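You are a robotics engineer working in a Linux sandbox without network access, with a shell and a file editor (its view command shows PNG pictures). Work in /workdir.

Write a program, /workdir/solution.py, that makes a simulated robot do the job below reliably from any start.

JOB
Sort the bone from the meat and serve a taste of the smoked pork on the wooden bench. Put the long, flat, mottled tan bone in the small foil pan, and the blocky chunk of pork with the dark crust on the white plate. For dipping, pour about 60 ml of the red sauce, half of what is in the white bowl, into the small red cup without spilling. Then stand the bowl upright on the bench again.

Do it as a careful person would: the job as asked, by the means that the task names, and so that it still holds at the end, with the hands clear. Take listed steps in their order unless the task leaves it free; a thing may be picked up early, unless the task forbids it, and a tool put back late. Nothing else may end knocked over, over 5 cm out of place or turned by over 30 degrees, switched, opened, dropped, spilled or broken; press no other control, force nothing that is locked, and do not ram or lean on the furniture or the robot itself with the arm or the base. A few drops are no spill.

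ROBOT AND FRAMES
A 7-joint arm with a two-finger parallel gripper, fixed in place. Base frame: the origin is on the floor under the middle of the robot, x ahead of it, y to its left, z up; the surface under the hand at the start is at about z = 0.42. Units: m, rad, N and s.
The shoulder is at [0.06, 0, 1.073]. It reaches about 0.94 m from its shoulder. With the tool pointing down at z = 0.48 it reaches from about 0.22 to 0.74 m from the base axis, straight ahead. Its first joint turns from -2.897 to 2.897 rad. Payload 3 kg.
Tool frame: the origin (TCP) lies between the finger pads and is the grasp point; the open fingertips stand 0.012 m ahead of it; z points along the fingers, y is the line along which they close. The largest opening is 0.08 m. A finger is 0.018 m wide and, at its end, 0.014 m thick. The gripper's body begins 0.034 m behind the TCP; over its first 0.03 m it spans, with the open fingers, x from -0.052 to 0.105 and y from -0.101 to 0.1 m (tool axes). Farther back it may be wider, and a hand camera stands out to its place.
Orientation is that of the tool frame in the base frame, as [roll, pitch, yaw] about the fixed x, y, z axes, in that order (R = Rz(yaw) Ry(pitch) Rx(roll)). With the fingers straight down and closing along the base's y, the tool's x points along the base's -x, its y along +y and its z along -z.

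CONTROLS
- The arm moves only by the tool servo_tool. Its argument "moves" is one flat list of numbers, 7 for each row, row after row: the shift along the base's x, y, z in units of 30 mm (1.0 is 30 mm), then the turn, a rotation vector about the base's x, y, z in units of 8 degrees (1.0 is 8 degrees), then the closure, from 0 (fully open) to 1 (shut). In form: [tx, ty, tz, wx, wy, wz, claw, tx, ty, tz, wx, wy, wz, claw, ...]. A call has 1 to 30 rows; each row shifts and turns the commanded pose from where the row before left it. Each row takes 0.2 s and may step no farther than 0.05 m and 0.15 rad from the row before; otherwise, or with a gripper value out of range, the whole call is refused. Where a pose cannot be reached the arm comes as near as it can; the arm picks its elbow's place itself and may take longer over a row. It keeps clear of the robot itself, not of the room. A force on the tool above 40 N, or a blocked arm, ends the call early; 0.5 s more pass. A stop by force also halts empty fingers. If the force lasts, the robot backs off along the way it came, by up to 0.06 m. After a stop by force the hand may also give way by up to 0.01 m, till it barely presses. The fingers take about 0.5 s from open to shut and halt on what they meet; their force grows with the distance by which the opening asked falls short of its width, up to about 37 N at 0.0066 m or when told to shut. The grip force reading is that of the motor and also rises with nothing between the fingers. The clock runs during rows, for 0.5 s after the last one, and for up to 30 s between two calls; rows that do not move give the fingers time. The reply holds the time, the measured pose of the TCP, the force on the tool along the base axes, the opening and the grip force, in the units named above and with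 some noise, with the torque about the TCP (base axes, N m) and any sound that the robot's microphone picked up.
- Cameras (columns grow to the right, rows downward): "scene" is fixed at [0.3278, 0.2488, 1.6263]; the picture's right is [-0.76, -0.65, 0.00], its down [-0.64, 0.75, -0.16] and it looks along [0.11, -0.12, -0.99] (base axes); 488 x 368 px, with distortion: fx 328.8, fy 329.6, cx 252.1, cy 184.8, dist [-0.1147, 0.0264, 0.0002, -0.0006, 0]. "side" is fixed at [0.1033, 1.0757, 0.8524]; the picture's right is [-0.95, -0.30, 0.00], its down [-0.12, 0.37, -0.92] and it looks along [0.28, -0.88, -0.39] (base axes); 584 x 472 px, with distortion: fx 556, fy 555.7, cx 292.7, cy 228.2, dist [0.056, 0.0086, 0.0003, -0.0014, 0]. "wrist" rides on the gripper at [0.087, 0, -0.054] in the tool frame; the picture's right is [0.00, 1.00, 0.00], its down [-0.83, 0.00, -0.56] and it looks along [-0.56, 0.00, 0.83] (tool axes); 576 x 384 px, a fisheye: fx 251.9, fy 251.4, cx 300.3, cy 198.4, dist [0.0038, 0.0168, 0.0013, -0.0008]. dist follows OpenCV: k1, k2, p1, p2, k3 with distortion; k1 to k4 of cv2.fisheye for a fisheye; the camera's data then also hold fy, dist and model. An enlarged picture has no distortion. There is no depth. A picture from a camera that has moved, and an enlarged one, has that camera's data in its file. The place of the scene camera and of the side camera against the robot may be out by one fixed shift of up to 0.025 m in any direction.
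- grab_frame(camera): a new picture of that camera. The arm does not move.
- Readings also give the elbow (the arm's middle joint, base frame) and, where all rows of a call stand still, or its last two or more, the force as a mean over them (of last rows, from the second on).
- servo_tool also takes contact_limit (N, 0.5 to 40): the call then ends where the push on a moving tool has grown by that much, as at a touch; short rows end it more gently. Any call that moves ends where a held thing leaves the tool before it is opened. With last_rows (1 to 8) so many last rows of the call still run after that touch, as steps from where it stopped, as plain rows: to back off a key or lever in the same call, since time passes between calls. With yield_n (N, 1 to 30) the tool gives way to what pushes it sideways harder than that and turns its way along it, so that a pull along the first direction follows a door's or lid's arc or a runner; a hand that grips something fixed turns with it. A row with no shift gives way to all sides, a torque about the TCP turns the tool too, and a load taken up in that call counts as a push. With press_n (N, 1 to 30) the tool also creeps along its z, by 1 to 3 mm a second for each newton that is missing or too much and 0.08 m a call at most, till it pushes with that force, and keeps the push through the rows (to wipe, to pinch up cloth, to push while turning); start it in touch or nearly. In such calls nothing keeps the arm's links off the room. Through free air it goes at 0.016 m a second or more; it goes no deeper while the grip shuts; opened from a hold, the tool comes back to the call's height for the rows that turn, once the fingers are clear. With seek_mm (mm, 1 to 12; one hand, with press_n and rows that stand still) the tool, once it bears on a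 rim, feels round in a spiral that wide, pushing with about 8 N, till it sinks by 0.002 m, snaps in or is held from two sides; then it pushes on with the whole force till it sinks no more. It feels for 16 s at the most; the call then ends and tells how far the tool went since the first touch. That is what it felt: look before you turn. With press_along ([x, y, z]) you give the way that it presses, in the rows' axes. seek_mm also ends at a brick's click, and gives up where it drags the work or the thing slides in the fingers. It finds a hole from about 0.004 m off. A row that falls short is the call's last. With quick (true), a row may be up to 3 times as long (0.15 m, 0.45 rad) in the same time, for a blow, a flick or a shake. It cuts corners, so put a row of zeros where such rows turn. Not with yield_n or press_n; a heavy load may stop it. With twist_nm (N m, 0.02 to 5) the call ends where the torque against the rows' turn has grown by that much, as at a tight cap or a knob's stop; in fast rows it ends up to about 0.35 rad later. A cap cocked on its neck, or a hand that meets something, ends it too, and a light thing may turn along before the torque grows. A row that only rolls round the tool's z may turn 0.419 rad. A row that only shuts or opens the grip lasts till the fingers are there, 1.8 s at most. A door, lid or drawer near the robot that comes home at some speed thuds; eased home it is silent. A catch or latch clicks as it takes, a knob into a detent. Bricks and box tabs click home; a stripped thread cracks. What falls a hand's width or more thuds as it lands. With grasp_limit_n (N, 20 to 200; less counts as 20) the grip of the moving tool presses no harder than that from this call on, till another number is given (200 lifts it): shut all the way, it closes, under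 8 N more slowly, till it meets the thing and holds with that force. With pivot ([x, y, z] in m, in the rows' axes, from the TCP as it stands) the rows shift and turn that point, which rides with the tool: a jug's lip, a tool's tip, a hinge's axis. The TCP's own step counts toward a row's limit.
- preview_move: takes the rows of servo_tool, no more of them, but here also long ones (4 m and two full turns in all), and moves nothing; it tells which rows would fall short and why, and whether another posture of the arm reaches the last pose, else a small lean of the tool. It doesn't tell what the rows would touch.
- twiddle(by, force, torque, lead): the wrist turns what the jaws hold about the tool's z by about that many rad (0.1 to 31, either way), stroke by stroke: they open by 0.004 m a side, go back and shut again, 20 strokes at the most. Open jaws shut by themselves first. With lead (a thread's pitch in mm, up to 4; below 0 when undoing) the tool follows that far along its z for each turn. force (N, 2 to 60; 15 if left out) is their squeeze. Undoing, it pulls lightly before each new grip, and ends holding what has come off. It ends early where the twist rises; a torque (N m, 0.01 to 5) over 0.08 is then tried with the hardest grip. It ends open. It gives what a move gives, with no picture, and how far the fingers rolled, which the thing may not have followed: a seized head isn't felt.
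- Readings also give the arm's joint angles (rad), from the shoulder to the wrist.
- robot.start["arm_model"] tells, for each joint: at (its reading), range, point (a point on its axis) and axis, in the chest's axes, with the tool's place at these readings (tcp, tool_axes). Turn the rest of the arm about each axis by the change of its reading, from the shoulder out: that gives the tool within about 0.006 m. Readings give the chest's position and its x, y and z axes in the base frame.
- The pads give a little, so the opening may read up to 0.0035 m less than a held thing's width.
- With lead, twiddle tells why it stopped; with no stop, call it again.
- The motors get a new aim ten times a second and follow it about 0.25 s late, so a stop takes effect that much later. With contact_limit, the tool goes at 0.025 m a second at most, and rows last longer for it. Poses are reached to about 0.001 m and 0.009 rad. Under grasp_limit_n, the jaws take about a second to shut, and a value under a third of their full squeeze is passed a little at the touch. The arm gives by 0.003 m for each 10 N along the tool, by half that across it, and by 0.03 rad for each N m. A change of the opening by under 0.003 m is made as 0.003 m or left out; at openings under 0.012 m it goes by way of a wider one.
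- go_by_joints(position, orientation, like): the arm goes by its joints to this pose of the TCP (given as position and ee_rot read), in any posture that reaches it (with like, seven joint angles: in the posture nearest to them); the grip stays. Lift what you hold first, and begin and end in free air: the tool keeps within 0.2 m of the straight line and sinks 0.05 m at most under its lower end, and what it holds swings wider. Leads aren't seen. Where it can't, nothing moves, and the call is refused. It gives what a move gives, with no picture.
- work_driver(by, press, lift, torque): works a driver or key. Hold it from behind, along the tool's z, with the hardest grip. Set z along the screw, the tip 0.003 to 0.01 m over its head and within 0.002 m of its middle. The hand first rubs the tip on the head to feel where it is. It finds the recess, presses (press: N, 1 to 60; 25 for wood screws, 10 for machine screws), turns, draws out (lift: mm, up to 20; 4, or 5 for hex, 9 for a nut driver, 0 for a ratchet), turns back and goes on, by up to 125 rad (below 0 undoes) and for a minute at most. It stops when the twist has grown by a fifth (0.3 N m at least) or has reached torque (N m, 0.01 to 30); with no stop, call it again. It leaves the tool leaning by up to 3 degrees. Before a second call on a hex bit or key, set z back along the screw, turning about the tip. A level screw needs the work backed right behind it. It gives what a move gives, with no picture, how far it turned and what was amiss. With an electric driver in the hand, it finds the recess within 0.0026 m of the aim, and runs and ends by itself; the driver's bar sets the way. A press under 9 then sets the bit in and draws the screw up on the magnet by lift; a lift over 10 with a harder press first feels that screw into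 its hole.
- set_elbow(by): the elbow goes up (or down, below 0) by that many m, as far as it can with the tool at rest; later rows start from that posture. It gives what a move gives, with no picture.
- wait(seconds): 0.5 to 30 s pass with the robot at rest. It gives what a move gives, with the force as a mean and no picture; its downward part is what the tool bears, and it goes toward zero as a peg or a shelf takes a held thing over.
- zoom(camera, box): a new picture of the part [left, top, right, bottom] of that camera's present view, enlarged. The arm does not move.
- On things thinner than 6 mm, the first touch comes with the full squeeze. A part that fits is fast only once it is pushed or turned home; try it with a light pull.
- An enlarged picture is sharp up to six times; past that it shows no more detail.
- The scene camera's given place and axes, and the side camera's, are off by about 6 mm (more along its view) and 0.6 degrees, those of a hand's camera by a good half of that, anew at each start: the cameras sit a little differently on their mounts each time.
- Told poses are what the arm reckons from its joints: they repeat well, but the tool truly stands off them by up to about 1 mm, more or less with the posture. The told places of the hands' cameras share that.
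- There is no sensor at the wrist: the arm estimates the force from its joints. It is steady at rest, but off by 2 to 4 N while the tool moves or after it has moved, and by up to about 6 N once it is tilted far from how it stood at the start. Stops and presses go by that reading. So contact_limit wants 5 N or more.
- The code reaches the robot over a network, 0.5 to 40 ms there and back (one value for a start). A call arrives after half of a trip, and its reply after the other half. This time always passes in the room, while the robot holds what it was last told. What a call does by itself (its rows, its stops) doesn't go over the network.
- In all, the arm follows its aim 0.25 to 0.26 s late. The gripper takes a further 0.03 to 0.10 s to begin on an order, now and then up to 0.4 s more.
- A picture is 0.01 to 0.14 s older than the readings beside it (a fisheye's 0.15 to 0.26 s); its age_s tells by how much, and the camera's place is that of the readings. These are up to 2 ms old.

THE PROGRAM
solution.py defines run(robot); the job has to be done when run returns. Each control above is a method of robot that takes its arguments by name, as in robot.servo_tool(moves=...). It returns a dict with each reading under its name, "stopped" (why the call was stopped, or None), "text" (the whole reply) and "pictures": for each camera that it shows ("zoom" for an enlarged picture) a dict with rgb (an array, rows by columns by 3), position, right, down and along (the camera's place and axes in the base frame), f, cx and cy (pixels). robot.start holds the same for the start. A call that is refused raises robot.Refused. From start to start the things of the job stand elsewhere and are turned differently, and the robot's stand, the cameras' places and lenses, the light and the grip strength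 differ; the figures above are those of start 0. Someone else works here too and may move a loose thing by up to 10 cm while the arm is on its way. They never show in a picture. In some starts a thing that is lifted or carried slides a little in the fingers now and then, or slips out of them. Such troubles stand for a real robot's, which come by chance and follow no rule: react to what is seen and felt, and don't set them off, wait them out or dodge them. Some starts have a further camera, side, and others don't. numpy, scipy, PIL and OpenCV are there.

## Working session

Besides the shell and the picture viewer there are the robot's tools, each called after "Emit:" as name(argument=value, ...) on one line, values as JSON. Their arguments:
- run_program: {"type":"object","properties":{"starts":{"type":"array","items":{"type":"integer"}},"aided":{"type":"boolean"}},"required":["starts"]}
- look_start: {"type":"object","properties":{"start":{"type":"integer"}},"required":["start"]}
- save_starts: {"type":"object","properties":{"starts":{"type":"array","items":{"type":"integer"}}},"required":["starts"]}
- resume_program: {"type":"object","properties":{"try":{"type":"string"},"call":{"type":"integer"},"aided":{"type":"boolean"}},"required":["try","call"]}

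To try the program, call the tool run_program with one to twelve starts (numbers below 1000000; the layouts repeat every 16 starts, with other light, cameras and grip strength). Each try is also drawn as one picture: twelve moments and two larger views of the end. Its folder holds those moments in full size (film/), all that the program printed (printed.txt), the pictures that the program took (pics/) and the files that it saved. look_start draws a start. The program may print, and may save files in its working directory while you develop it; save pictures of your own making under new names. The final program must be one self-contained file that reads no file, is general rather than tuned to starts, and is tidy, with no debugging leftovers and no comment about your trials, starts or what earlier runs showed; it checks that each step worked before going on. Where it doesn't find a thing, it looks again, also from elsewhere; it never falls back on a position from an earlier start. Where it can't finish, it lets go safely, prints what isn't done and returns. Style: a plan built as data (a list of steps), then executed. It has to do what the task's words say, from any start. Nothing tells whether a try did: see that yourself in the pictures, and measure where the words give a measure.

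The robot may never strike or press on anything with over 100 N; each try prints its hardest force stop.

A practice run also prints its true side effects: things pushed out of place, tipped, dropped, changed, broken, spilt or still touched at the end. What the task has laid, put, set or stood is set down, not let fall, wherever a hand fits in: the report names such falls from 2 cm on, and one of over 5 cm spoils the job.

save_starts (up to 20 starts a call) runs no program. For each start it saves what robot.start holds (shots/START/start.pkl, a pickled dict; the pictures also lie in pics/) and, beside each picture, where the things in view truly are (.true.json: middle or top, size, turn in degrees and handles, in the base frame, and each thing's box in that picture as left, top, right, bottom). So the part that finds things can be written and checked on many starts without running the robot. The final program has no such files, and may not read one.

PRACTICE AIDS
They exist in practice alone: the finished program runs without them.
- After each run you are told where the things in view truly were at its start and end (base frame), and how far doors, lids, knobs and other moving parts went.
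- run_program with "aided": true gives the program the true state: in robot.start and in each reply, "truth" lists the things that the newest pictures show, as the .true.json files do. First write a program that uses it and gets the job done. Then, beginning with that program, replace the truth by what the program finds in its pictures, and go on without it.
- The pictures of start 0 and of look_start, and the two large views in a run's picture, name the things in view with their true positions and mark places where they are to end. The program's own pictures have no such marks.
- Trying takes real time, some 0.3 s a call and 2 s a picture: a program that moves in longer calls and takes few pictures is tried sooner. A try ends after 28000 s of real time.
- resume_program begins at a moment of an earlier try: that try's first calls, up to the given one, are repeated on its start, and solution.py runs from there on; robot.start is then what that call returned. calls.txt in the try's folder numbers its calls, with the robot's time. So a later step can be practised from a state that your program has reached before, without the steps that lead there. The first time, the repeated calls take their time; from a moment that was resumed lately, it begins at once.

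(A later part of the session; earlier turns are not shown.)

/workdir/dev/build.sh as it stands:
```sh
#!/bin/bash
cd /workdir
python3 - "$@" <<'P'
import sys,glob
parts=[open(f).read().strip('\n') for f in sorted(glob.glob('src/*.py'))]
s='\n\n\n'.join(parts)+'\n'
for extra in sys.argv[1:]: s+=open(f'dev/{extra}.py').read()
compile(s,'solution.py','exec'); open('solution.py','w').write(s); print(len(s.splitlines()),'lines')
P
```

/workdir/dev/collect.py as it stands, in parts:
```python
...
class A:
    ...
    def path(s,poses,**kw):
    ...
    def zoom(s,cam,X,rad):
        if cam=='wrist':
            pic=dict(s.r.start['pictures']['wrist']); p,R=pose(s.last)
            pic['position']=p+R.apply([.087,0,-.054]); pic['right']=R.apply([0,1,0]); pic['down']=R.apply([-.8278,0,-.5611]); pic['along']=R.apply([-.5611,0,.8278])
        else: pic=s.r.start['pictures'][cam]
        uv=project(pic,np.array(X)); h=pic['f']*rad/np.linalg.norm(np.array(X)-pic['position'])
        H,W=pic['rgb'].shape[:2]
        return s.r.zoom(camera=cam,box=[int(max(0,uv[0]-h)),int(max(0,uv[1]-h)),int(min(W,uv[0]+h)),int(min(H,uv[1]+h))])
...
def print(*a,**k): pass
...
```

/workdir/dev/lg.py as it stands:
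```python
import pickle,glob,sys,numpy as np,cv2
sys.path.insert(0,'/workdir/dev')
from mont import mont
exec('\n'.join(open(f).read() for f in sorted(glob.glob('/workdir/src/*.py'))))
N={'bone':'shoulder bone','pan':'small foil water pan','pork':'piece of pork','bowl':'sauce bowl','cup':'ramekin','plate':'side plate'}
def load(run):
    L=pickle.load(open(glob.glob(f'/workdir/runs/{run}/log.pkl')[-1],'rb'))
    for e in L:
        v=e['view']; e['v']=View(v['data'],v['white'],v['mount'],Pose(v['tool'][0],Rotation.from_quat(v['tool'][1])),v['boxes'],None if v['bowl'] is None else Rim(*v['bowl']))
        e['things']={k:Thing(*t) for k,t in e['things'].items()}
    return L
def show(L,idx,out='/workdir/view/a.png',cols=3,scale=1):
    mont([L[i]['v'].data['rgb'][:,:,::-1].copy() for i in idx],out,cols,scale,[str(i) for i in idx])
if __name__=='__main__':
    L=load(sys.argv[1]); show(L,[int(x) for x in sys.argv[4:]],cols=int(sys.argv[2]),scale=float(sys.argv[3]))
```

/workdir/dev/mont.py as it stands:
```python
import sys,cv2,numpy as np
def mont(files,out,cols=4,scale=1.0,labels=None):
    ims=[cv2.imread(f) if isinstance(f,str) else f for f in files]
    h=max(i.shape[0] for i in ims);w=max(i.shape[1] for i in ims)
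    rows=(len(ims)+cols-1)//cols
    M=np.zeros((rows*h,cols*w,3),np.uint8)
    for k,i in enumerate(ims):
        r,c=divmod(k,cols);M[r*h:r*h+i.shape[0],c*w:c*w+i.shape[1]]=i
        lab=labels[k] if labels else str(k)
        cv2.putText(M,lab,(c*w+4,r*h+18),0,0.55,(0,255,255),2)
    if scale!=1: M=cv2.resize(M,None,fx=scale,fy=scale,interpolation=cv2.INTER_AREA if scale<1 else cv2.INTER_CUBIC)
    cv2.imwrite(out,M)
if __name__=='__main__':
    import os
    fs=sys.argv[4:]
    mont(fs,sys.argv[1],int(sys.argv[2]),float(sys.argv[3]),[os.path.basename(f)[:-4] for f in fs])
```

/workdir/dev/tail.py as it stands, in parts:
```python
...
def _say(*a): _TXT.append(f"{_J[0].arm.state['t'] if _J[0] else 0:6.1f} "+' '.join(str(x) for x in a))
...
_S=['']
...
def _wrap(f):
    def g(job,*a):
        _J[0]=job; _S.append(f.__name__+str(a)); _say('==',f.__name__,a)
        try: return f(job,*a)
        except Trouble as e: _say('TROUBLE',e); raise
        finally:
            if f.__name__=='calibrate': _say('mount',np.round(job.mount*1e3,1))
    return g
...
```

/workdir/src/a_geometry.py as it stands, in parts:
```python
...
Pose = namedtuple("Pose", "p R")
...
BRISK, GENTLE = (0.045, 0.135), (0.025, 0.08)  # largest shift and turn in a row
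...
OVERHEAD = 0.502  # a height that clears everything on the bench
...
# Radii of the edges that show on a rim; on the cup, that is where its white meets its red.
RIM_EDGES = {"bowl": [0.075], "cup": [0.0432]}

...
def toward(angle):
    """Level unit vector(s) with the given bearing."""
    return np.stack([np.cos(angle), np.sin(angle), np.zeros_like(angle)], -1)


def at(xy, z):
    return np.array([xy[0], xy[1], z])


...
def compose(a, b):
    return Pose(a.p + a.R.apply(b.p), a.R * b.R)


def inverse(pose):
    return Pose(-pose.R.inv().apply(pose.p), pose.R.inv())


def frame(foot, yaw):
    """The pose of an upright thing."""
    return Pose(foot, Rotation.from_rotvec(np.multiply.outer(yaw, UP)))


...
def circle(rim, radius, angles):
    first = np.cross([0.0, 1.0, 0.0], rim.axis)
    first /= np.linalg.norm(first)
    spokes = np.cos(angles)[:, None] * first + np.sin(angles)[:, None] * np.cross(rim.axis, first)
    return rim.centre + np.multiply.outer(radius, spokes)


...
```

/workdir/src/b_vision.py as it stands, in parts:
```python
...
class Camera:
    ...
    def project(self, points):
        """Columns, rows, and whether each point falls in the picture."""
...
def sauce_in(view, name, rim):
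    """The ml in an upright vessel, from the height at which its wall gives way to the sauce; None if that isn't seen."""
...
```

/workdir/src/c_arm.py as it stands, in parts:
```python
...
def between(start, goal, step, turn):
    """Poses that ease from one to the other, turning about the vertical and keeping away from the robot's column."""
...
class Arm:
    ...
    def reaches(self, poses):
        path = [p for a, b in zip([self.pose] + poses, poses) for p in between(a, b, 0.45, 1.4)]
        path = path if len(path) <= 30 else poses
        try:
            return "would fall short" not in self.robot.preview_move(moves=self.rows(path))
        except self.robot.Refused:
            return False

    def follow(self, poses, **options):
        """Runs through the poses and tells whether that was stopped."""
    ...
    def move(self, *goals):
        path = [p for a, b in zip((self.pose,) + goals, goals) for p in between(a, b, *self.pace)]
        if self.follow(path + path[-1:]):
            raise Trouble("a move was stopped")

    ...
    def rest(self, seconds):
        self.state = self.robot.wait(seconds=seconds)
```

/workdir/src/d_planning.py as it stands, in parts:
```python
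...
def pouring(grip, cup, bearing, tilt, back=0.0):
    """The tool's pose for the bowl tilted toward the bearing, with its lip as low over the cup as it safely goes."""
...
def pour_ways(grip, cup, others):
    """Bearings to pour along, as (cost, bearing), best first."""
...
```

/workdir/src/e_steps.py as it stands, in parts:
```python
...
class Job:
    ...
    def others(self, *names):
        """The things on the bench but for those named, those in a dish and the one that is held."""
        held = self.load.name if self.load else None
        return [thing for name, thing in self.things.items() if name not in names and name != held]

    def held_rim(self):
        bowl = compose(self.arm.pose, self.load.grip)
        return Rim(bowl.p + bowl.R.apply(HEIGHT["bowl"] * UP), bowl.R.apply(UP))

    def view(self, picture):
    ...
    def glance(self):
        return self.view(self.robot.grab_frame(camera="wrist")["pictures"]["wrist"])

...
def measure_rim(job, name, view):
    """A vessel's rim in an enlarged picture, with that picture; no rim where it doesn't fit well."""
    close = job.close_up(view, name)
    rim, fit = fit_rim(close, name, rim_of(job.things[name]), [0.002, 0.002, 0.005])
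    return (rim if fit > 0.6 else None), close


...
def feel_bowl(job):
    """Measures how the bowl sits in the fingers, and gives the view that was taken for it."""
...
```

View /workdir/view/a.png

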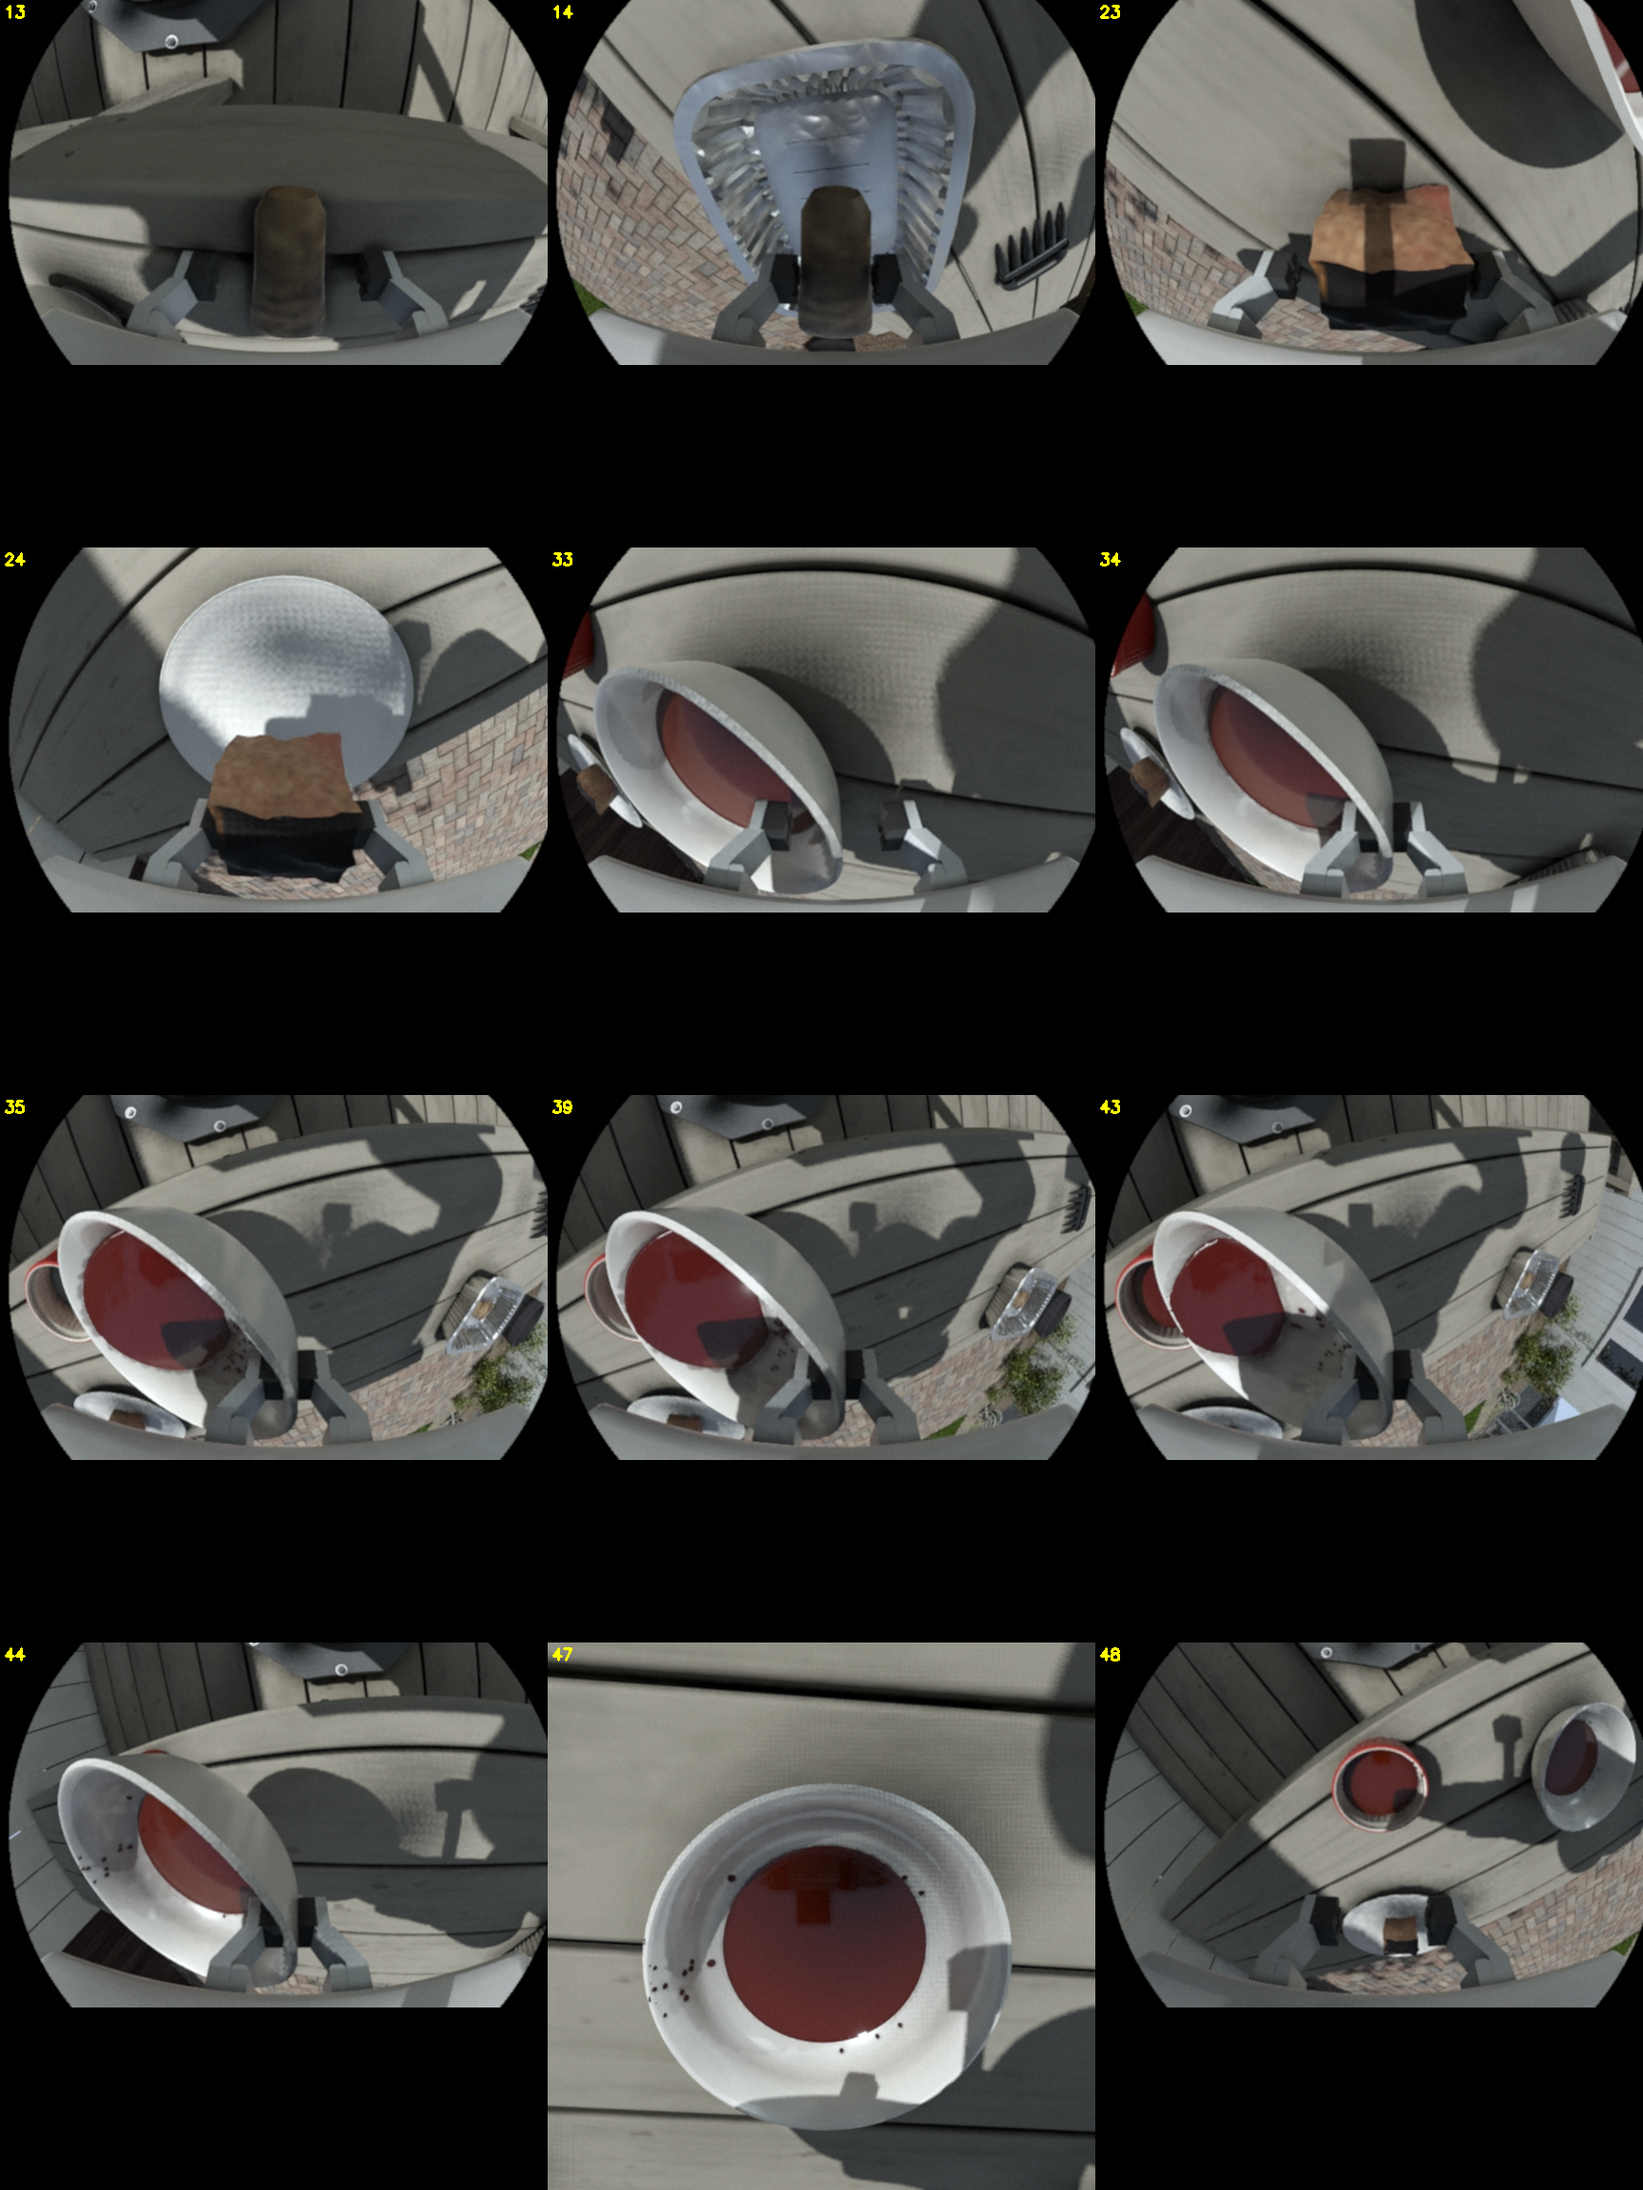

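```bash
cd /workdir && sed -i 's/RIM_EDGES = {"bowl": \[0.075\]/RIM_EDGES = {"bowl": [0.075, 0.0722]/' src/a_geometry.py && cat > dev/exp_pour.py <<'E'

def zoom_bowl(job):
    v=job.glance(); c,r,_=v.project(circle(job.held_rim(),0.078,np.linspace(0,6.28,40)))
    return job.view(job.robot.zoom(camera='wrist',box=[int(max(c.min(),55)),int(r.min()),int(c.max()),int(min(r.max(),380))])['pictures']['zoom'])
def steps(job):
    arm=job.arm; cup=job.things['cup']
    bearing=pour_ways(job.load.grip,cup,job.others('cup'))[0][1]
    P=lambda t,b=0: pouring(job.load.grip,cup,bearing,np.radians(t),b)
    def over(): return compose(frame(at(compose(P(28),job.load.grip).p,OVERHEAD),bearing),inverse(job.load.grip))
    arm.move(over())
    for t in TILTS:
        if not arm.reaches([P(28),P(t)]): _say('no reach',t); break
        _S.append(f'tilt {t}')
        arm.move(P(28)); feel_bowl(job); arm.follow(between(arm.pose,P(t-1),0.005,0.014)); feel_bowl(job); arm.follow(between(arm.pose,P(t),0.005,0.014)); arm.rest(4.0)
        feel_bowl(job); zoom_bowl(job); _say('TILT',t,np.degrees(np.arccos(job.held_rim().axis[2])))
        arm.follow(between(arm.pose,P(28),*GENTLE)); arm.move(over())
        o=over(); arm.move(Pose(at(cup.xy+.07*toward(bearing)[:2],.6),o.R)); arm.rest(1.0)
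        _S.append(f'level {t}')
        v=feel_bowl(job); zoom_bowl(job); rim,close=measure_rim(job,'cup',v)
        if rim is not None: sauce_in(close,'cup',rim)
        arm.move(over())
TILTS=[32,34,35,36,38,40,42,42,44,46,50,55,62,70,78,86]
PLAN=[('x',[(_wrap(survey),),(_wrap(calibrate),),(_wrap(take_bowl),),(_wrap(steps),),(_wrap(stand_bowl),),(_wrap(sauce_served),)])]
TRIES=1
E
dev/build.sh tail exp_pour
```

```text
1204 lines
```

Emit:
run_program(starts=[18,19], aided=true)

```text
start 18: the program ran to its end; ended at 631 s after 378 calls; force stops 0; side effects: none; picture: runs/008_start18/film.png
truly, at the start (base frame, m): shoulder bone middle [0.38, 0.331, 0.426], turned 0.0 degrees; small foil water pan middle [0.58, 0.331, 0.445], turned -90.0 degrees; piece of pork middle [0.552, 0.071, 0.447], turned 69.0 degrees; side plate middle [0.509, -0.326, 0.43], turned 142.0 degrees; sauce bowl middle [0.354, 0.138, 0.451], turned -103.0 degrees; ramekin middle [0.492, -0.07, 0.443], turned -146.0 degrees; right deck bench top [0.49, -0.25, 0.42], turned -90.0 degrees
truly, at the end (base frame, m): shoulder bone middle [0.38, 0.331, 0.426], turned 0.0 degrees; small foil water pan middle [0.58, 0.331, 0.445], turned -90.0 degrees; piece of pork middle [0.552, 0.071, 0.447], turned 69.0 degrees; side plate middle [0.509, -0.326, 0.43], turned 142.0 degrees; sauce bowl middle [0.354, 0.138, 0.451], turned -98.0 degrees; ramekin middle [0.492, -0.07, 0.443], turned -146.0 degrees; right deck bench top [0.49, -0.25, 0.42], turned -90.0 degrees; meat claw middle [0.45, 0.559, 0.431], turned -90.0 degrees
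Trying to x: the bowl is not to be seen.
Not done: x.

start 19: the program ran to its end; ended at 164 s after 116 calls; force stops 0; side effects: sauce bowl is still touched; picture: runs/008_start19/film.png
truly, at the start (base frame, m): shoulder bone middle [0.462, 0.315, 0.426], turned -165.0 degrees; small foil water pan middle [0.661, 0.305, 0.445], turned -85.0 degrees; piece of pork middle [0.63, 0.021, 0.447], turned 51.0 degrees; side plate middle [0.573, -0.381, 0.43], turned 153.0 degrees; sauce bowl middle [0.441, 0.143, 0.451], turned -123.0 degrees; ramekin middle [0.508, -0.08, 0.443], turned 29.0 degrees; right deck bench top [0.54, -0.1, 0.42], turned -90.0 degrees
truly, at the end (base frame, m): shoulder bone middle [0.462, 0.315, 0.426], turned -165.0 degrees; small foil water pan middle [0.661, 0.305, 0.445], turned -85.0 degrees; piece of pork middle [0.63, 0.021, 0.447], turned 51.0 degrees; side plate middle [0.573, -0.381, 0.43], turned 153.0 degrees; sauce bowl middle [0.492, 0.013, 0.512], turned -142.0 degrees; ramekin middle [0.508, -0.08, 0.443], turned 29.0 degrees; right deck bench top [0.54, -0.1, 0.42], turned -90.0 degrees
Trying to x: the bowl slipped out of the fingers.
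Not done: x.
```

```bash
cd /workdir && grep -v '^   #' runs/008_start18/log.txt | grep -E 'TILT|sauce|rim|reach|mount' | cut -c1-160 | head -120; echo; tail -32 runs/008_start19/log.txt | cut -c1-190
```

```text
  24.4 rim[5] cup [ 0.4961 -0.068   0.4597] moved [ 5.1 -0.  -6.3] tilt 0.0 (was 0.0) q1.00 ([0.492, -0.07, 0.443], 0)
  27.4 rim[7] cup [ 0.4955 -0.0719  0.46  ] moved [ 3.5 -2.9 -6. ] tilt 0.0 (was 0.0) q1.00 ([0.492, -0.07, 0.443], 0)
  32.4 rim[9] cup [ 0.4935 -0.0653  0.46  ] moved [ 3.5  2.7 -6. ] tilt 0.0 (was 0.0) q1.00 ([0.492, -0.07, 0.443], 0)
  32.4 mount [-1.9  0.2 -7.3]
  38.9 rim[12] bowl [0.3528 0.138  0.4809] moved [-0.2 -0.  -0.1] tilt 0.0 (was 0.0) q0.62 ([0.354, 0.138, 0.451], 0)
  38.9 sauce bowl 101.26449042346822
  52.3 rim[17] bowl [0.3454 0.1332 0.4997] moved [-4.8 -3.1 -3. ] tilt 5.5 (was 1.4) q0.77 ([0.348, 0.131, 0.468], 5)
  52.3 rim[17] bowl [0.3454 0.1333 0.4994] moved [-4.8 -2.9 -3.3] tilt 5.4 (was 1.4) q0.78 ([0.348, 0.131, 0.468], 5)
  52.3 rim[17] bowl [0.3454 0.1338 0.4991] moved [-4.8 -2.4 -3.6] tilt 5.2 (was 1.4) q0.76 ([0.348, 0.131, 0.468], 5)
  61.4 rim[18] bowl [ 0.4462 -0.1369  0.5371] moved [-5.4 -0.3 -3.1] tilt 31.2 (was 28.0) q0.78 ([0.439, -0.153, 0.512], 32)
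  61.4 rim[18] bowl [ 0.4461 -0.137   0.5373] moved [-5.6 -0.3 -2.9] tilt 31.3 (was 28.0) q0.79 ([0.439, -0.153, 0.512], 32)
  61.4 rim[18] bowl [ 0.4672 -0.1405  0.5167] moved [ 15.5  -3.8 -23.5] tilt 27.6 (was 28.0) q0.75 ([0.439, -0.153, 0.512], 32)
  63.7 rim[19] bowl [ 0.4493 -0.1335  0.5336] moved [-2.9 -0.1 -6.8] tilt 32.8 (was 31.2) q0.79 ([0.439, -0.151, 0.513], 35)
  63.7 rim[19] bowl [ 0.4462 -0.1335  0.5379] moved [-6.  -0.1 -2.6] tilt 34.3 (was 31.2) q0.77 ([0.439, -0.151, 0.513], 35)
  63.7 rim[19] bowl [ 0.4461 -0.1337  0.5381] moved [-6.1 -0.3 -2.3] tilt 34.4 (was 31.2) q0.79 ([0.439, -0.151, 0.513], 35)
  69.7 rim[20] bowl [ 0.4464 -0.133   0.5387] moved [-6.1  0.  -2.3] tilt 35.0 (was 31.9) q0.80 ([0.439, -0.15, 0.514], 35)
  69.7 rim[20] bowl [ 0.4463 -0.1331  0.539 ] moved [-6.3 -0.1 -2.1] tilt 35.0 (was 31.9) q0.80 ([0.439, -0.15, 0.514], 35)
  69.7 rim[20] bowl [ 0.45   -0.1329  0.5361] moved [-2.5  0.1 -4.9] tilt 34.6 (was 31.9) q0.81 ([0.439, -0.15, 0.514], 35)
  69.7 TILT 32 34.642882493261645
  79.6 rim[23] bowl [0.5526 0.0555 0.6158] moved [-3.9 -1.5  1.3] tilt 1.0 (was 0.2) q0.82 ([0.553, 0.053, 0.584], 1)
  79.6 rim[26] cup [ 0.4915 -0.07    0.466 ] moved [ 2.5 -3.  -0. ] tilt 0.0 (was 0.0) q1.00 ([0.492, -0.07, 0.443], 0)
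  79.6 sauce cup 140.66337249006895
  86.8 rim[27] bowl [ 0.453  -0.1351  0.5365] moved [ 1.8  1.5 -3.9] tilt 27.0 (was 28.0) q0.82 ([0.445, -0.151, 0.513], 28)
  89.9 rim[28] bowl [ 0.4515 -0.1337  0.5422] moved [-1.3 -1.1  3. ] tilt 33.5 (was 33.0) q0.75 ([0.443, -0.15, 0.518], 34)
  89.9 rim[28] bowl [ 0.4514 -0.1337  0.5423] moved [-1.4 -1.1  3.1] tilt 33.6 (was 33.0) q0.75 ([0.443, -0.15, 0.518], 34)
  89.9 rim[28] bowl [ 0.4509 -0.1337  0.5429] moved [-1.9 -1.1  3.7] tilt 33.8 (was 33.0) q0.77 ([0.443, -0.15, 0.518], 34)
  95.9 rim[29] bowl [ 0.4514 -0.1327  0.544 ] moved [-1.4 -1.4  3.5] tilt 34.6 (was 34.1) q0.74 ([0.443, -0.15, 0.52], 35)
  95.9 rim[29] bowl [ 0.4506 -0.1326  0.5449] moved [-2.3 -1.2  4.4] tilt 34.9 (was 34.1) q0.78 ([0.443, -0.15, 0.52], 35)
  95.9 rim[29] bowl [ 0.4507 -0.1325  0.5446] moved [-2.2 -1.1  4.2] tilt 34.8 (was 34.1) q0.77 ([0.443, -0.15, 0.52], 35)
  95.9 TILT 34 34.05888215308941
 105.7 rim[32] bowl [0.5521 0.0519 0.6179] moved [-4.5 -4.6  4.3] tilt 1.8 (was 0.2) q0.82 ([0.554, 0.052, 0.585], 1)
 105.7 rim[35] cup [ 0.4916 -0.0701  0.466 ] moved [ 2.6 -3.1  0. ] tilt 0.0 (was 0.0) q1.00 ([0.492, -0.07, 0.443], 0)
 105.7 sauce cup 140.66337249006895
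 112.6 rim[36] bowl [ 0.4557 -0.1324  0.5325] moved [ 3.9  3.3 -7.1] tilt 26.3 (was 27.8) q0.79 ([0.446, -0.148, 0.51], 27)
 112.6 rim[36] bowl [ 0.4672 -0.1427  0.5259] moved [ 15.4  -7.  -13.7] tilt 30.5 (was 27.8) q0.65 ([0.446, -0.148, 0.51], 27)
 112.6 rim[36] bowl [ 0.4672 -0.1428  0.5261] moved [ 15.4  -7.1 -13.5] tilt 30.4 (was 27.8) q0.65 ([0.446, -0.148, 0.51], 27)
 116.1 rim[37] bowl [ 0.4545 -0.131   0.5365] moved [ 1.8  0.6 -4.1] tilt 32.7 (was 34.0) q0.78 ([0.446, -0.147, 0.512], 33)
 116.1 rim[37] bowl [ 0.4545 -0.131   0.5365] moved [ 1.8  0.6 -4.1] tilt 32.7 (was 34.0) q0.79 ([0.446, -0.147, 0.512], 33)
 116.1 rim[37] bowl [ 0.4545 -0.131   0.5365] moved [ 1.7  0.6 -4.1] tilt 32.7 (was 34.0) q0.77 ([0.446, -0.147, 0.512], 33)
 122.1 rim[38] bowl [ 0.4545 -0.1308  0.5375] moved [ 1.2  0.6 -3.6] tilt 33.8 (was 34.9) q0.77 ([0.446, -0.147, 0.513], 34)
 122.1 rim[38] bowl [ 0.4549 -0.1312  0.5373] moved [ 1.6  0.2 -3.7] tilt 33.6 (was 34.9) q0.76 ([0.446, -0.147, 0.513], 34)
 122.1 rim[38] bowl [ 0.4549 -0.1312  0.5374] moved [ 1.5  0.2 -3.6] tilt 33.6 (was 34.9) q0.77 ([0.446, -0.147, 0.513], 34)
 122.1 TILT 35 34.85343357980138
 131.9 rim[41] bowl [0.5545 0.0522 0.6179] moved [ 0.6  0.3 -0.9] tilt 0.7 (was 0.2) q0.87 ([0.556, 0.053, 0.586], 1)
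 131.9 rim[44] cup [ 0.4915 -0.0702  0.4658] moved [ 2.5 -3.2 -0.2] tilt 0.0 (was 0.0) q1.00 ([0.492, -0.07, 0.443], 0)
 131.9 sauce cup 140.66337249006895
 138.9 rim[45] bowl [ 0.4541 -0.1336  0.5343] moved [ 2.8  2.4 -5.3] tilt 26.4 (was 28.0) q0.76 ([0.446, -0.149, 0.511], 27)
 138.9 rim[45] bowl [ 0.4522 -0.1352  0.5376] moved [ 0.9  0.8 -2. ] tilt 27.3 (was 28.0) q0.75 ([0.446, -0.149, 0.511], 27)
 138.9 rim[45] bowl [ 0.4661 -0.1429  0.5275] moved [ 14.8  -6.9 -12.1] tilt 30.4 (was 28.0) q0.64 ([0.446, -0.149, 0.511], 27)
 142.8 rim[46] bowl [ 0.4543 -0.1304  0.5379] moved [ 0.8  1.2 -2.9] tilt 33.8 (was 34.8) q0.76 ([0.446, -0.147, 0.514], 34)
 142.8 rim[46] bowl [ 0.4533 -0.1306  0.5393] moved [-0.2  1.  -1.5] tilt 34.1 (was 34.8) q0.75 ([0.446, -0.147, 0.514], 34)
 142.8 rim[46] bowl [ 0.4536 -0.1304  0.5389] moved [ 0.1  1.1 -2. ] tilt 34.1 (was 34.8) q0.75 ([0.446, -0.147, 0.514], 34)
 149.1 rim[47] bowl [ 0.4545 -0.1289  0.5389] moved [ 0.6  1.1 -2.8] tilt 34.8 (was 35.9) q0.78 ([0.446, -0.146, 0.515], 35)
 149.1 rim[47] bowl [ 0.4545 -0.1289  0.5389] moved [ 0.6  1.1 -2.8] tilt 34.8 (was 35.9) q0.78 ([0.446, -0.146, 0.515], 35)
 149.1 rim[47] bowl [ 0.4545 -0.1289  0.539 ] moved [ 0.6  1.1 -2.7] tilt 34.9 (was 35.9) q0.78 ([0.446, -0.146, 0.515], 35)
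 149.1 TILT 36 35.89428453388269
 158.8 rim[50] bowl [0.5553 0.0532 0.6172] moved [ 0.8  1.4 -0.6] tilt 0.6 (was 0.3) q0.85 ([0.556, 0.052, 0.586], 1)
 158.8 rim[53] cup [ 0.4915 -0.07    0.4659] moved [ 2.5 -3.  -0.1] tilt 0.0 (was 0.0) q1.00 ([0.492, -0.07, 0.443], 0)
 158.8 sauce cup 140.66337249006895
 165.9 rim[54] bowl [ 0.4534 -0.1345  0.5355] moved [ 2.   1.7 -4.2] tilt 26.5 (was 27.9) q0.81 ([0.445, -0.15, 0.512], 28)
 170.7 rim[55] bowl [ 0.4531 -0.13    0.5445] moved [-1.3 -0.7  2.5] tilt 37.3 (was 36.8) q0.80 ([0.444, -0.148, 0.522], 38)
 176.5 rim[56] bowl [ 0.4545 -0.1299  0.5432] moved [-0.1 -0.2  1.1] tilt 38.5 (was 38.2) q0.82 ([0.446, -0.148, 0.52], 39)
 176.5 TILT 38 38.49311057727779
 186.4 rim[59] bowl [0.5544 0.0534 0.6167] moved [-0.8 -0.2  0.4] tilt 0.6 (was 0.1) q0.85 ([0.555, 0.052, 0.585], 0)
 186.4 rim[62] cup [ 0.4916 -0.0701  0.4659] moved [ 2.6 -3.1 -0.1] tilt 0.0 (was 0.0) q1.00 ([0.492, -0.07, 0.443], 0)
 186.4 sauce cup 141.619916775857
 193.4 rim[63] bowl [ 0.4545 -0.1343  0.5354] moved [ 2.3  1.6 -4.4] tilt 26.7 (was 28.0) q0.83 ([0.446, -0.15, 0.512], 28)
 198.9 rim[64] bowl [ 0.4544 -0.1291  0.5449] moved [-0.8 -1.2  2.7] tilt 39.1 (was 38.6) q0.82 ([0.445, -0.148, 0.523], 40)
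 204.6 rim[65] bowl [ 0.4548 -0.1278  0.5443] moved [-0.5  0.2  1. ] tilt 40.5 (was 40.1) q0.83 ([0.445, -0.147, 0.522], 41)
 204.6 TILT 40 40.45049313637996
 214.6 rim[68] bowl [0.5546 0.0531 0.6164] moved [-0.8 -0.6  1.1] tilt 0.4 (was 0.4) q0.85 ([0.555, 0.052, 0.585], 0)
 214.6 rim[71] cup [ 0.4916 -0.0701  0.4659] moved [ 2.6 -3.1 -0.1] tilt 0.0 (was 0.0) q1.00 ([0.492, -0.07, 0.443], 0)
 214.6 sauce cup 141.619916775857
 221.6 rim[72] bowl [ 0.454  -0.1341  0.5356] moved [ 1.8  1.6 -4.3] tilt 26.8 (was 28.1) q0.81 ([0.445, -0.15, 0.512], 28)
 227.7 rim[73] bowl [ 0.4545 -0.1278  0.5478] moved [-1.1 -0.8  3.5] tilt 41.3 (was 40.6) q0.80 ([0.445, -0.147, 0.526], 42)
 227.7 rim[73] bowl [ 0.4545 -0.1278  0.5477] moved [-1.1 -0.8  3.5] tilt 41.3 (was 40.6) q0.79 ([0.445, -0.147, 0.526], 42)
 227.7 rim[73] bowl [ 0.4545 -0.1278  0.5477] moved [-1.1 -0.8  3.5] tilt 41.3 (was 40.6) q0.80 ([0.445, -0.147, 0.526], 42)
 233.8 rim[74] bowl [ 0.4569 -0.1264  0.542 ] moved [ 0.5  0.2 -1.3] tilt 41.4 (was 42.0) q0.78 ([0.447, -0.146, 0.522], 42)
 233.8 rim[74] bowl [ 0.4569 -0.1264  0.542 ] moved [ 0.5  0.2 -1.3] tilt 41.4 (was 42.0) q0.78 ([0.447, -0.146, 0.522], 42)
 233.8 rim[74] bowl [ 0.4569 -0.1264  0.542 ] moved [ 0.6  0.2 -1.3] tilt 41.4 (was 42.0) q0.78 ([0.447, -0.146, 0.522], 42)
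 233.8 TILT 42 42.04801304097316
 244.1 rim[77] bowl [0.5537 0.0531 0.617 ] moved [-1.  -0.8  1.2] tilt 0.5 (was 0.1) q0.85 ([0.555, 0.052, 0.585], 0)
 244.1 rim[80] cup [ 0.4915 -0.0701  0.4659] moved [ 2.5 -3.1 -0.1] tilt 0.0 (was 0.0) q1.00 ([0.492, -0.07, 0.443], 0)
 244.1 sauce cup 141.619916775857
 251.1 rim[81] bowl [ 0.453  -0.1355  0.5383] moved [ 0.8  0.5 -1.9] tilt 27.3 (was 27.8) q0.80 ([0.446, -0.15, 0.512], 28)
 251.1 rim[81] bowl [ 0.4532 -0.1354  0.5379] moved [ 1.   0.6 -2.4] tilt 27.1 (was 27.8) q0.78 ([0.446, -0.15, 0.512], 28)
 251.1 rim[81] bowl [ 0.4644 -0.1488  0.5271] moved [ 12.2 -12.8 -13.2] tilt 33.5 (was 27.8) q0.55 ([0.446, -0.15, 0.512], 28)
 257.2 rim[82] bowl [ 0.4565 -0.1266  0.5398] moved [ 1.   0.3 -3.3] tilt 39.8 (was 41.1) q0.83 ([0.446, -0.146, 0.519], 41)
 263.5 rim[83] bowl [ 0.456  -0.1259  0.5442] moved [ 0.2 -0.4 -0.3] tilt 41.7 (was 41.8) q0.74 ([0.445, -0.146, 0.525], 43)
 263.5 rim[83] bowl [ 0.4558 -0.1259  0.5448] moved [-0.  -0.4  0.3] tilt 41.9 (was 41.8) q0.75 ([0.445, -0.146, 0.525], 43)
 263.5 rim[83] bowl [ 0.4558 -0.126   0.5449] moved [-0.  -0.4  0.3] tilt 41.9 (was 41.8) q0.74 ([0.445, -0.146, 0.525], 43)
 263.5 TILT 42 41.819370139095874
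 273.9 rim[86] bowl [0.5536 0.0529 0.6157] moved [-1.9 -2.4  1.9] tilt 1.3 (was 0.3) q0.85 ([0.555, 0.052, 0.584], 1)
 273.9 rim[89] cup [ 0.4917 -0.0702  0.4658] moved [ 2.7 -3.2 -0.2] tilt 0.0 (was 0.0) q1.00 ([0.492, -0.07, 0.443], 0)
 273.9 sauce cup 141.619916775857
 280.8 rim[90] bowl [ 0.4536 -0.1321  0.5354] moved [ 2.1  2.6 -4.6] tilt 26.4 (was 27.9) q0.81 ([0.445, -0.148, 0.512], 27)
 288.5 rim[91] bowl [ 0.4575 -0.1268  0.5447] moved [ 0.2 -1.1  0.4] tilt 42.5 (was 42.8) q0.79 ([0.446, -0.147, 0.527], 44)
 288.5 rim[91] bowl [ 0.457  -0.1271  0.5464] moved [-0.4 -1.4  2.1] tilt 42.9 (was 42.8) q0.74 ([0.446, -0.147, 0.527], 44)
 288.5 rim[91] bowl [ 0.4571 -0.1272  0.5461] moved [-0.2 -1.4  1.8] tilt 42.8 (was 42.8) q0.74 ([0.446, -0.147, 0.527], 44)
 294.6 rim[92] bowl [ 0.4572 -0.1255  0.547 ] moved [-0.5 -0.9  2.4] tilt 44.1 (was 43.8) q0.79 ([0.446, -0.146, 0.528], 45)
 294.6 rim[92] bowl [ 0.4572 -0.1255  0.5472] moved [-0.5 -0.9  2.6] tilt 44.1 (was 43.8) q0.79 ([0.446, -0.146, 0.528], 45)
 294.6 rim[92] bowl [ 0.4572 -0.1255  0.5472] moved [-0.6 -0.9  2.6] tilt 44.2 (was 43.8) q0.80 ([0.446, -0.146, 0.528], 45)
 294.6 TILT 44 44.151651406917026
 305.1 rim[95] bowl [0.5535 0.0533 0.6162] moved [-2.2 -1.9  2.3] tilt 1.6 (was 0.2) q0.76 ([0.555, 0.052, 0.584], 1)
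 305.1 rim[95] bowl [0.5528 0.0525 0.6167] moved [-2.9 -2.6  2.8] tilt 1.8 (was 0.2) q0.80 ([0.555, 0.052, 0.584], 1)
 305.1 rim[98] cup [ 0.4916 -0.07    0.4659] moved [ 2.6 -3.  -0.1] tilt 0.0 (was 0.0) q1.00 ([0.492, -0.07, 0.443], 0)
 305.1 sauce cup 141.619916775857
 312.3 rim[99] bowl [ 0.4547 -0.1317  0.5316] moved [ 3.7  3.8 -7.8] tilt 26.4 (was 28.0) q0.81 ([0.445, -0.148, 0.509], 27)
 320.6 rim[100] bowl [ 0.4574 -0.125   0.549 ] moved [-0.9 -1.4  4.1] tilt 44.8 (was 44.8) q0.79 ([0.446, -0.145, 0.53], 46)
 320.6 rim[100] bowl [ 0.4573 -0.125   0.5492] moved [-1.  -1.4  4.3] tilt 44.9 (was 44.8) q0.80 ([0.446, -0.145, 0.53], 46)
 326.7 rim[101] bowl [ 0.4573 -0.1233  0.544 ] moved [ 0.2 -0.3 -0.5] tilt 46.0 (was 46.3) q0.80 ([0.446, -0.144, 0.526], 47)
 326.7 rim[101] bowl [ 0.4573 -0.1233  0.5439] moved [ 0.2 -0.3 -0.6] tilt 46.0 (was 46.3) q0.79 ([0.446, -0.144, 0.526], 47)
 326.7 rim[101] bowl [ 0.4593 -0.1231  0.5426] moved [ 2.1 -0.1 -1.8] tilt 46.3 (was 46.3) q0.79 ([0.446, -0.144, 0.526], 47)
 326.7 TILT 46 46.29431460512203
 337.3 rim[104] bowl [0.5534 0.0526 0.6173] moved [-2.6 -2.2  2.4] tilt 1.5 (was 0.1) q0.85 ([0.555, 0.052, 0.585], 1)
 337.3 rim[107] cup [ 0.4917 -0.07    0.4659] moved [ 2.7 -3.  -0.1] tilt 0.0 (was 0.0) q1.00 ([0.492, -0.07, 0.443], 0)
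 337.3 sauce cup 140.66337249006895
 344.3 rim[108] bowl [ 0.4549 -0.1323  0.5329] moved [ 3.4  3.4 -6.5] tilt 26.4 (was 28.0) q0.80 ([0.446, -0.149, 0.51], 27)
 344.3 rim[108] bowl [ 0.4525 -0.1348  0.5369] moved [ 1.   0.8 -2.5] tilt 27.0 (was 28.0) q0.76 ([0.446, -0.149, 0.51], 27)
 344.3 rim[108] bowl [ 0.4697 -0.1484  0.5093] moved [ 18.2 -12.8 -30.2] tilt 31.8 (was 28.0) q0.62 ([0.446, -0.149, 0.51], 27)

 103.6 sauce cup None
   #75 t107.8 n16 p[0.478, 0.0928, 0.5467] e[-2.833, -0.026, -2.93] F[0.7, -0.8, -4.5] gap0.0054 33.3  []
   #77 t110.5 n11 p[0.4819, 0.0654, 0.5567] e[2.96, -0.004, -2.927] F[1.2, -0.1, -4.2] gap0.0054 33.1  []
 110.5 rim[36] bowl [ 0.4939 -0.0009  0.5379] moved [ 0.3 -0.4 -1.9] tilt 28.2 (was 28.1) q0.86 ([0.491, 0.015, 0.512], 29)
   #79 t113.5 n11 p[0.4836, 0.0591, 0.5654] e[2.861, -0.007, -2.929] F[1.4, -0.1, -4.1] gap0.0054 33.3  []
 113.5 rim[37] bowl [ 0.4944 -0.0054  0.5404] moved [-0.5 -0.3  0.3] tilt 33.9 (was 33.8) q0.85 ([0.492, 0.013, 0.516], 34)
   #81 t114.8 n3 p[0.4831, 0.0584, 0.5677] e[2.838, -0.002, -2.921] F[1.3, 0.7, -3.2] gap0.0054 32.7  []
 119.4 rim[38] bowl [ 0.4956 -0.0057  0.5407] moved [ 0.2 -0.1 -0.3] tilt 34.9 (was 35.1) q0.83 ([0.492, 0.013, 0.517], 36)
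 119.4 TILT 35 34.93242565029139
   #86 t120.8 n3 p[0.4824, 0.066, 0.5584] e[2.962, -0.004, -2.927] F[1.3, -0.6, -3.4] gap0.0055 33.4  []
   #87 t123.5 n11 p[0.4772, 0.0946, 0.5473] e[-2.836, -0.021, -2.925] F[1.3, -0.7, -4.5] gap0.0055 33.0  []
   #88 t127.4 n17 p[0.52, -0.1471, 0.6] e[-2.836, -0.026, -2.934] F[1.0, 0.6, -4.5] gap0.0054 33.2  []
 128.9 rim[41] bowl [ 0.531  -0.2126  0.6163] moved [-1.  2.  1.] tilt 0.5 (was 0.2) q0.99 ([0.532, -0.213, 0.585], 1)
 128.9 rim[44] cup [ 0.5068 -0.0796  0.4657] moved [-1.2 -1.6 -0.3] tilt 0.0 (was 0.0) q1.00 ([0.508, -0.08, 0.443], 0)
 128.9 sauce cup 35.773558211573054
   #94 t133.2 n16 p[0.4774, 0.0931, 0.546] e[-2.827, -0.023, -2.929] F[0.3, -1.0, -5.1] gap0.0054 33.0  []
   #96 t135.9 n11 p[0.4833, 0.0639, 0.5564] e[2.967, 0.002, -2.911] F[0.6, 0.5, -3.7] gap0.0047 32.5  []
 135.9 rim[45] bowl [ 0.4936 -0.0011  0.5384] moved [-1.8  0.4 -1.6] tilt 27.9 (was 28.0) q0.97 ([0.494, 0.013, 0.511], 28)
   #98 t139.7 n15 p[0.4837, 0.057, 0.5666] e[2.841, -0.026, -2.875] F[0.8, -1.0, -3.5] gap0.0047 33.6  []
 139.7 rim[46] bowl [ 0.4958 -0.0066  0.5378] moved [ 0.9 -1.5 -2.9] tilt 34.3 (was 34.8) q0.86 ([0.493, 0.012, 0.515], 35)
   #100 t141.2 n4 p[0.4841, 0.056, 0.5722] e[2.807, -0.045, -2.883] F[-0.2, -1.0, -3.6] gap0.0047 32.5  []
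 145.8 rim[47] bowl [ 0.4948 -0.0072  0.5403] moved [ 0.1 -0.3 -1.1] tilt 35.9 (was 36.1) q0.91 ([0.491, 0.012, 0.519], 37)
 145.8 TILT 36 35.860849643274655
   #105 t147.4 n3 p[0.4823, 0.0661, 0.5627] e[2.945, -0.059, -2.878] F[1.4, 0.0, -4.1] gap0.0047 32.9  []
   #106 t150.2 n11 p[0.4772, 0.0969, 0.5507] e[-2.852, -0.085, -2.925] F[0.2, -0.2, -4.2] gap0.0041 33.0  []
   #107 t154.1 n17 p[0.52, -0.147, 0.6004] e[-2.848, -0.091, -2.92] F[-0.4, -1.0, -4.6] gap0.0041 33.0  []
 155.6 rim[50] bowl [ 0.5306 -0.2133  0.6134] moved [-1.8  3.2  1.2] tilt 0.6 (was 0.2) q0.99 ([0.531, -0.213, 0.582], 1)
 155.6 rim[53] cup [ 0.5068 -0.0796  0.4659] moved [-1.2 -1.6 -0.1] tilt 0.0 (was 0.0) q1.00 ([0.508, -0.08, 0.443], 0)
 155.6 sauce cup 44.65344611589809
   #113 t159.8 n16 p[0.4778, 0.0935, 0.5499] e[-2.838, -0.091, -2.899] F[1.1, -1.9, -5.3] gap0.0038 33.1  []
   #115 t162.6 n11 p[0.4822, 0.0636, 0.5586] e[2.958, -0.059, -2.868] F[0.7, -0.6, -3.5] gap0.0038 33.0  []
 162.6 TROUBLE the bowl slipped out of the fingers
```

```bash
cd /workdir && cat > /tmp/t.py <<'E'
import sys;sys.path.insert(0,'dev')
from lg import *
L=load('008_start18')
idx=[i for i,e in enumerate(L) if e['step'].startswith('level') and 'model' not in e['v'].data or 0]
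Z=[i for i,e in enumerate(L) if e['step'].startswith('level')]
G={}
for i in Z: G.setdefault((L[i]['step'],i//9 if 0 else round(L[i]['t']/5)),[]).append(i)
cups=[i for i in Z if i+1>=len(L) or not L[i+1]['step'].startswith('level')]
print(cups,[L[i]['step'] for i in cups])
mont([cv2.resize(L[i]['v'].data['rgb'][:,:,::-1],(400,400)) for i in cups],'view/a.png',4,.85,[L[i]['step'] for i in cups])
E
python3 /tmp/t.py
```

```text
[26, 35, 44, 53, 62, 71, 80, 89, 98, 107, 116, 125, 134, 143, 152, 161] ['level 32', 'level 34', 'level 35', 'level 36', 'level 38', 'level 40', 'level 42', 'level 42', 'level 44', 'level 46', 'level 50', 'level 55', 'level 62', 'level 70', 'level 78', 'level 86']
```

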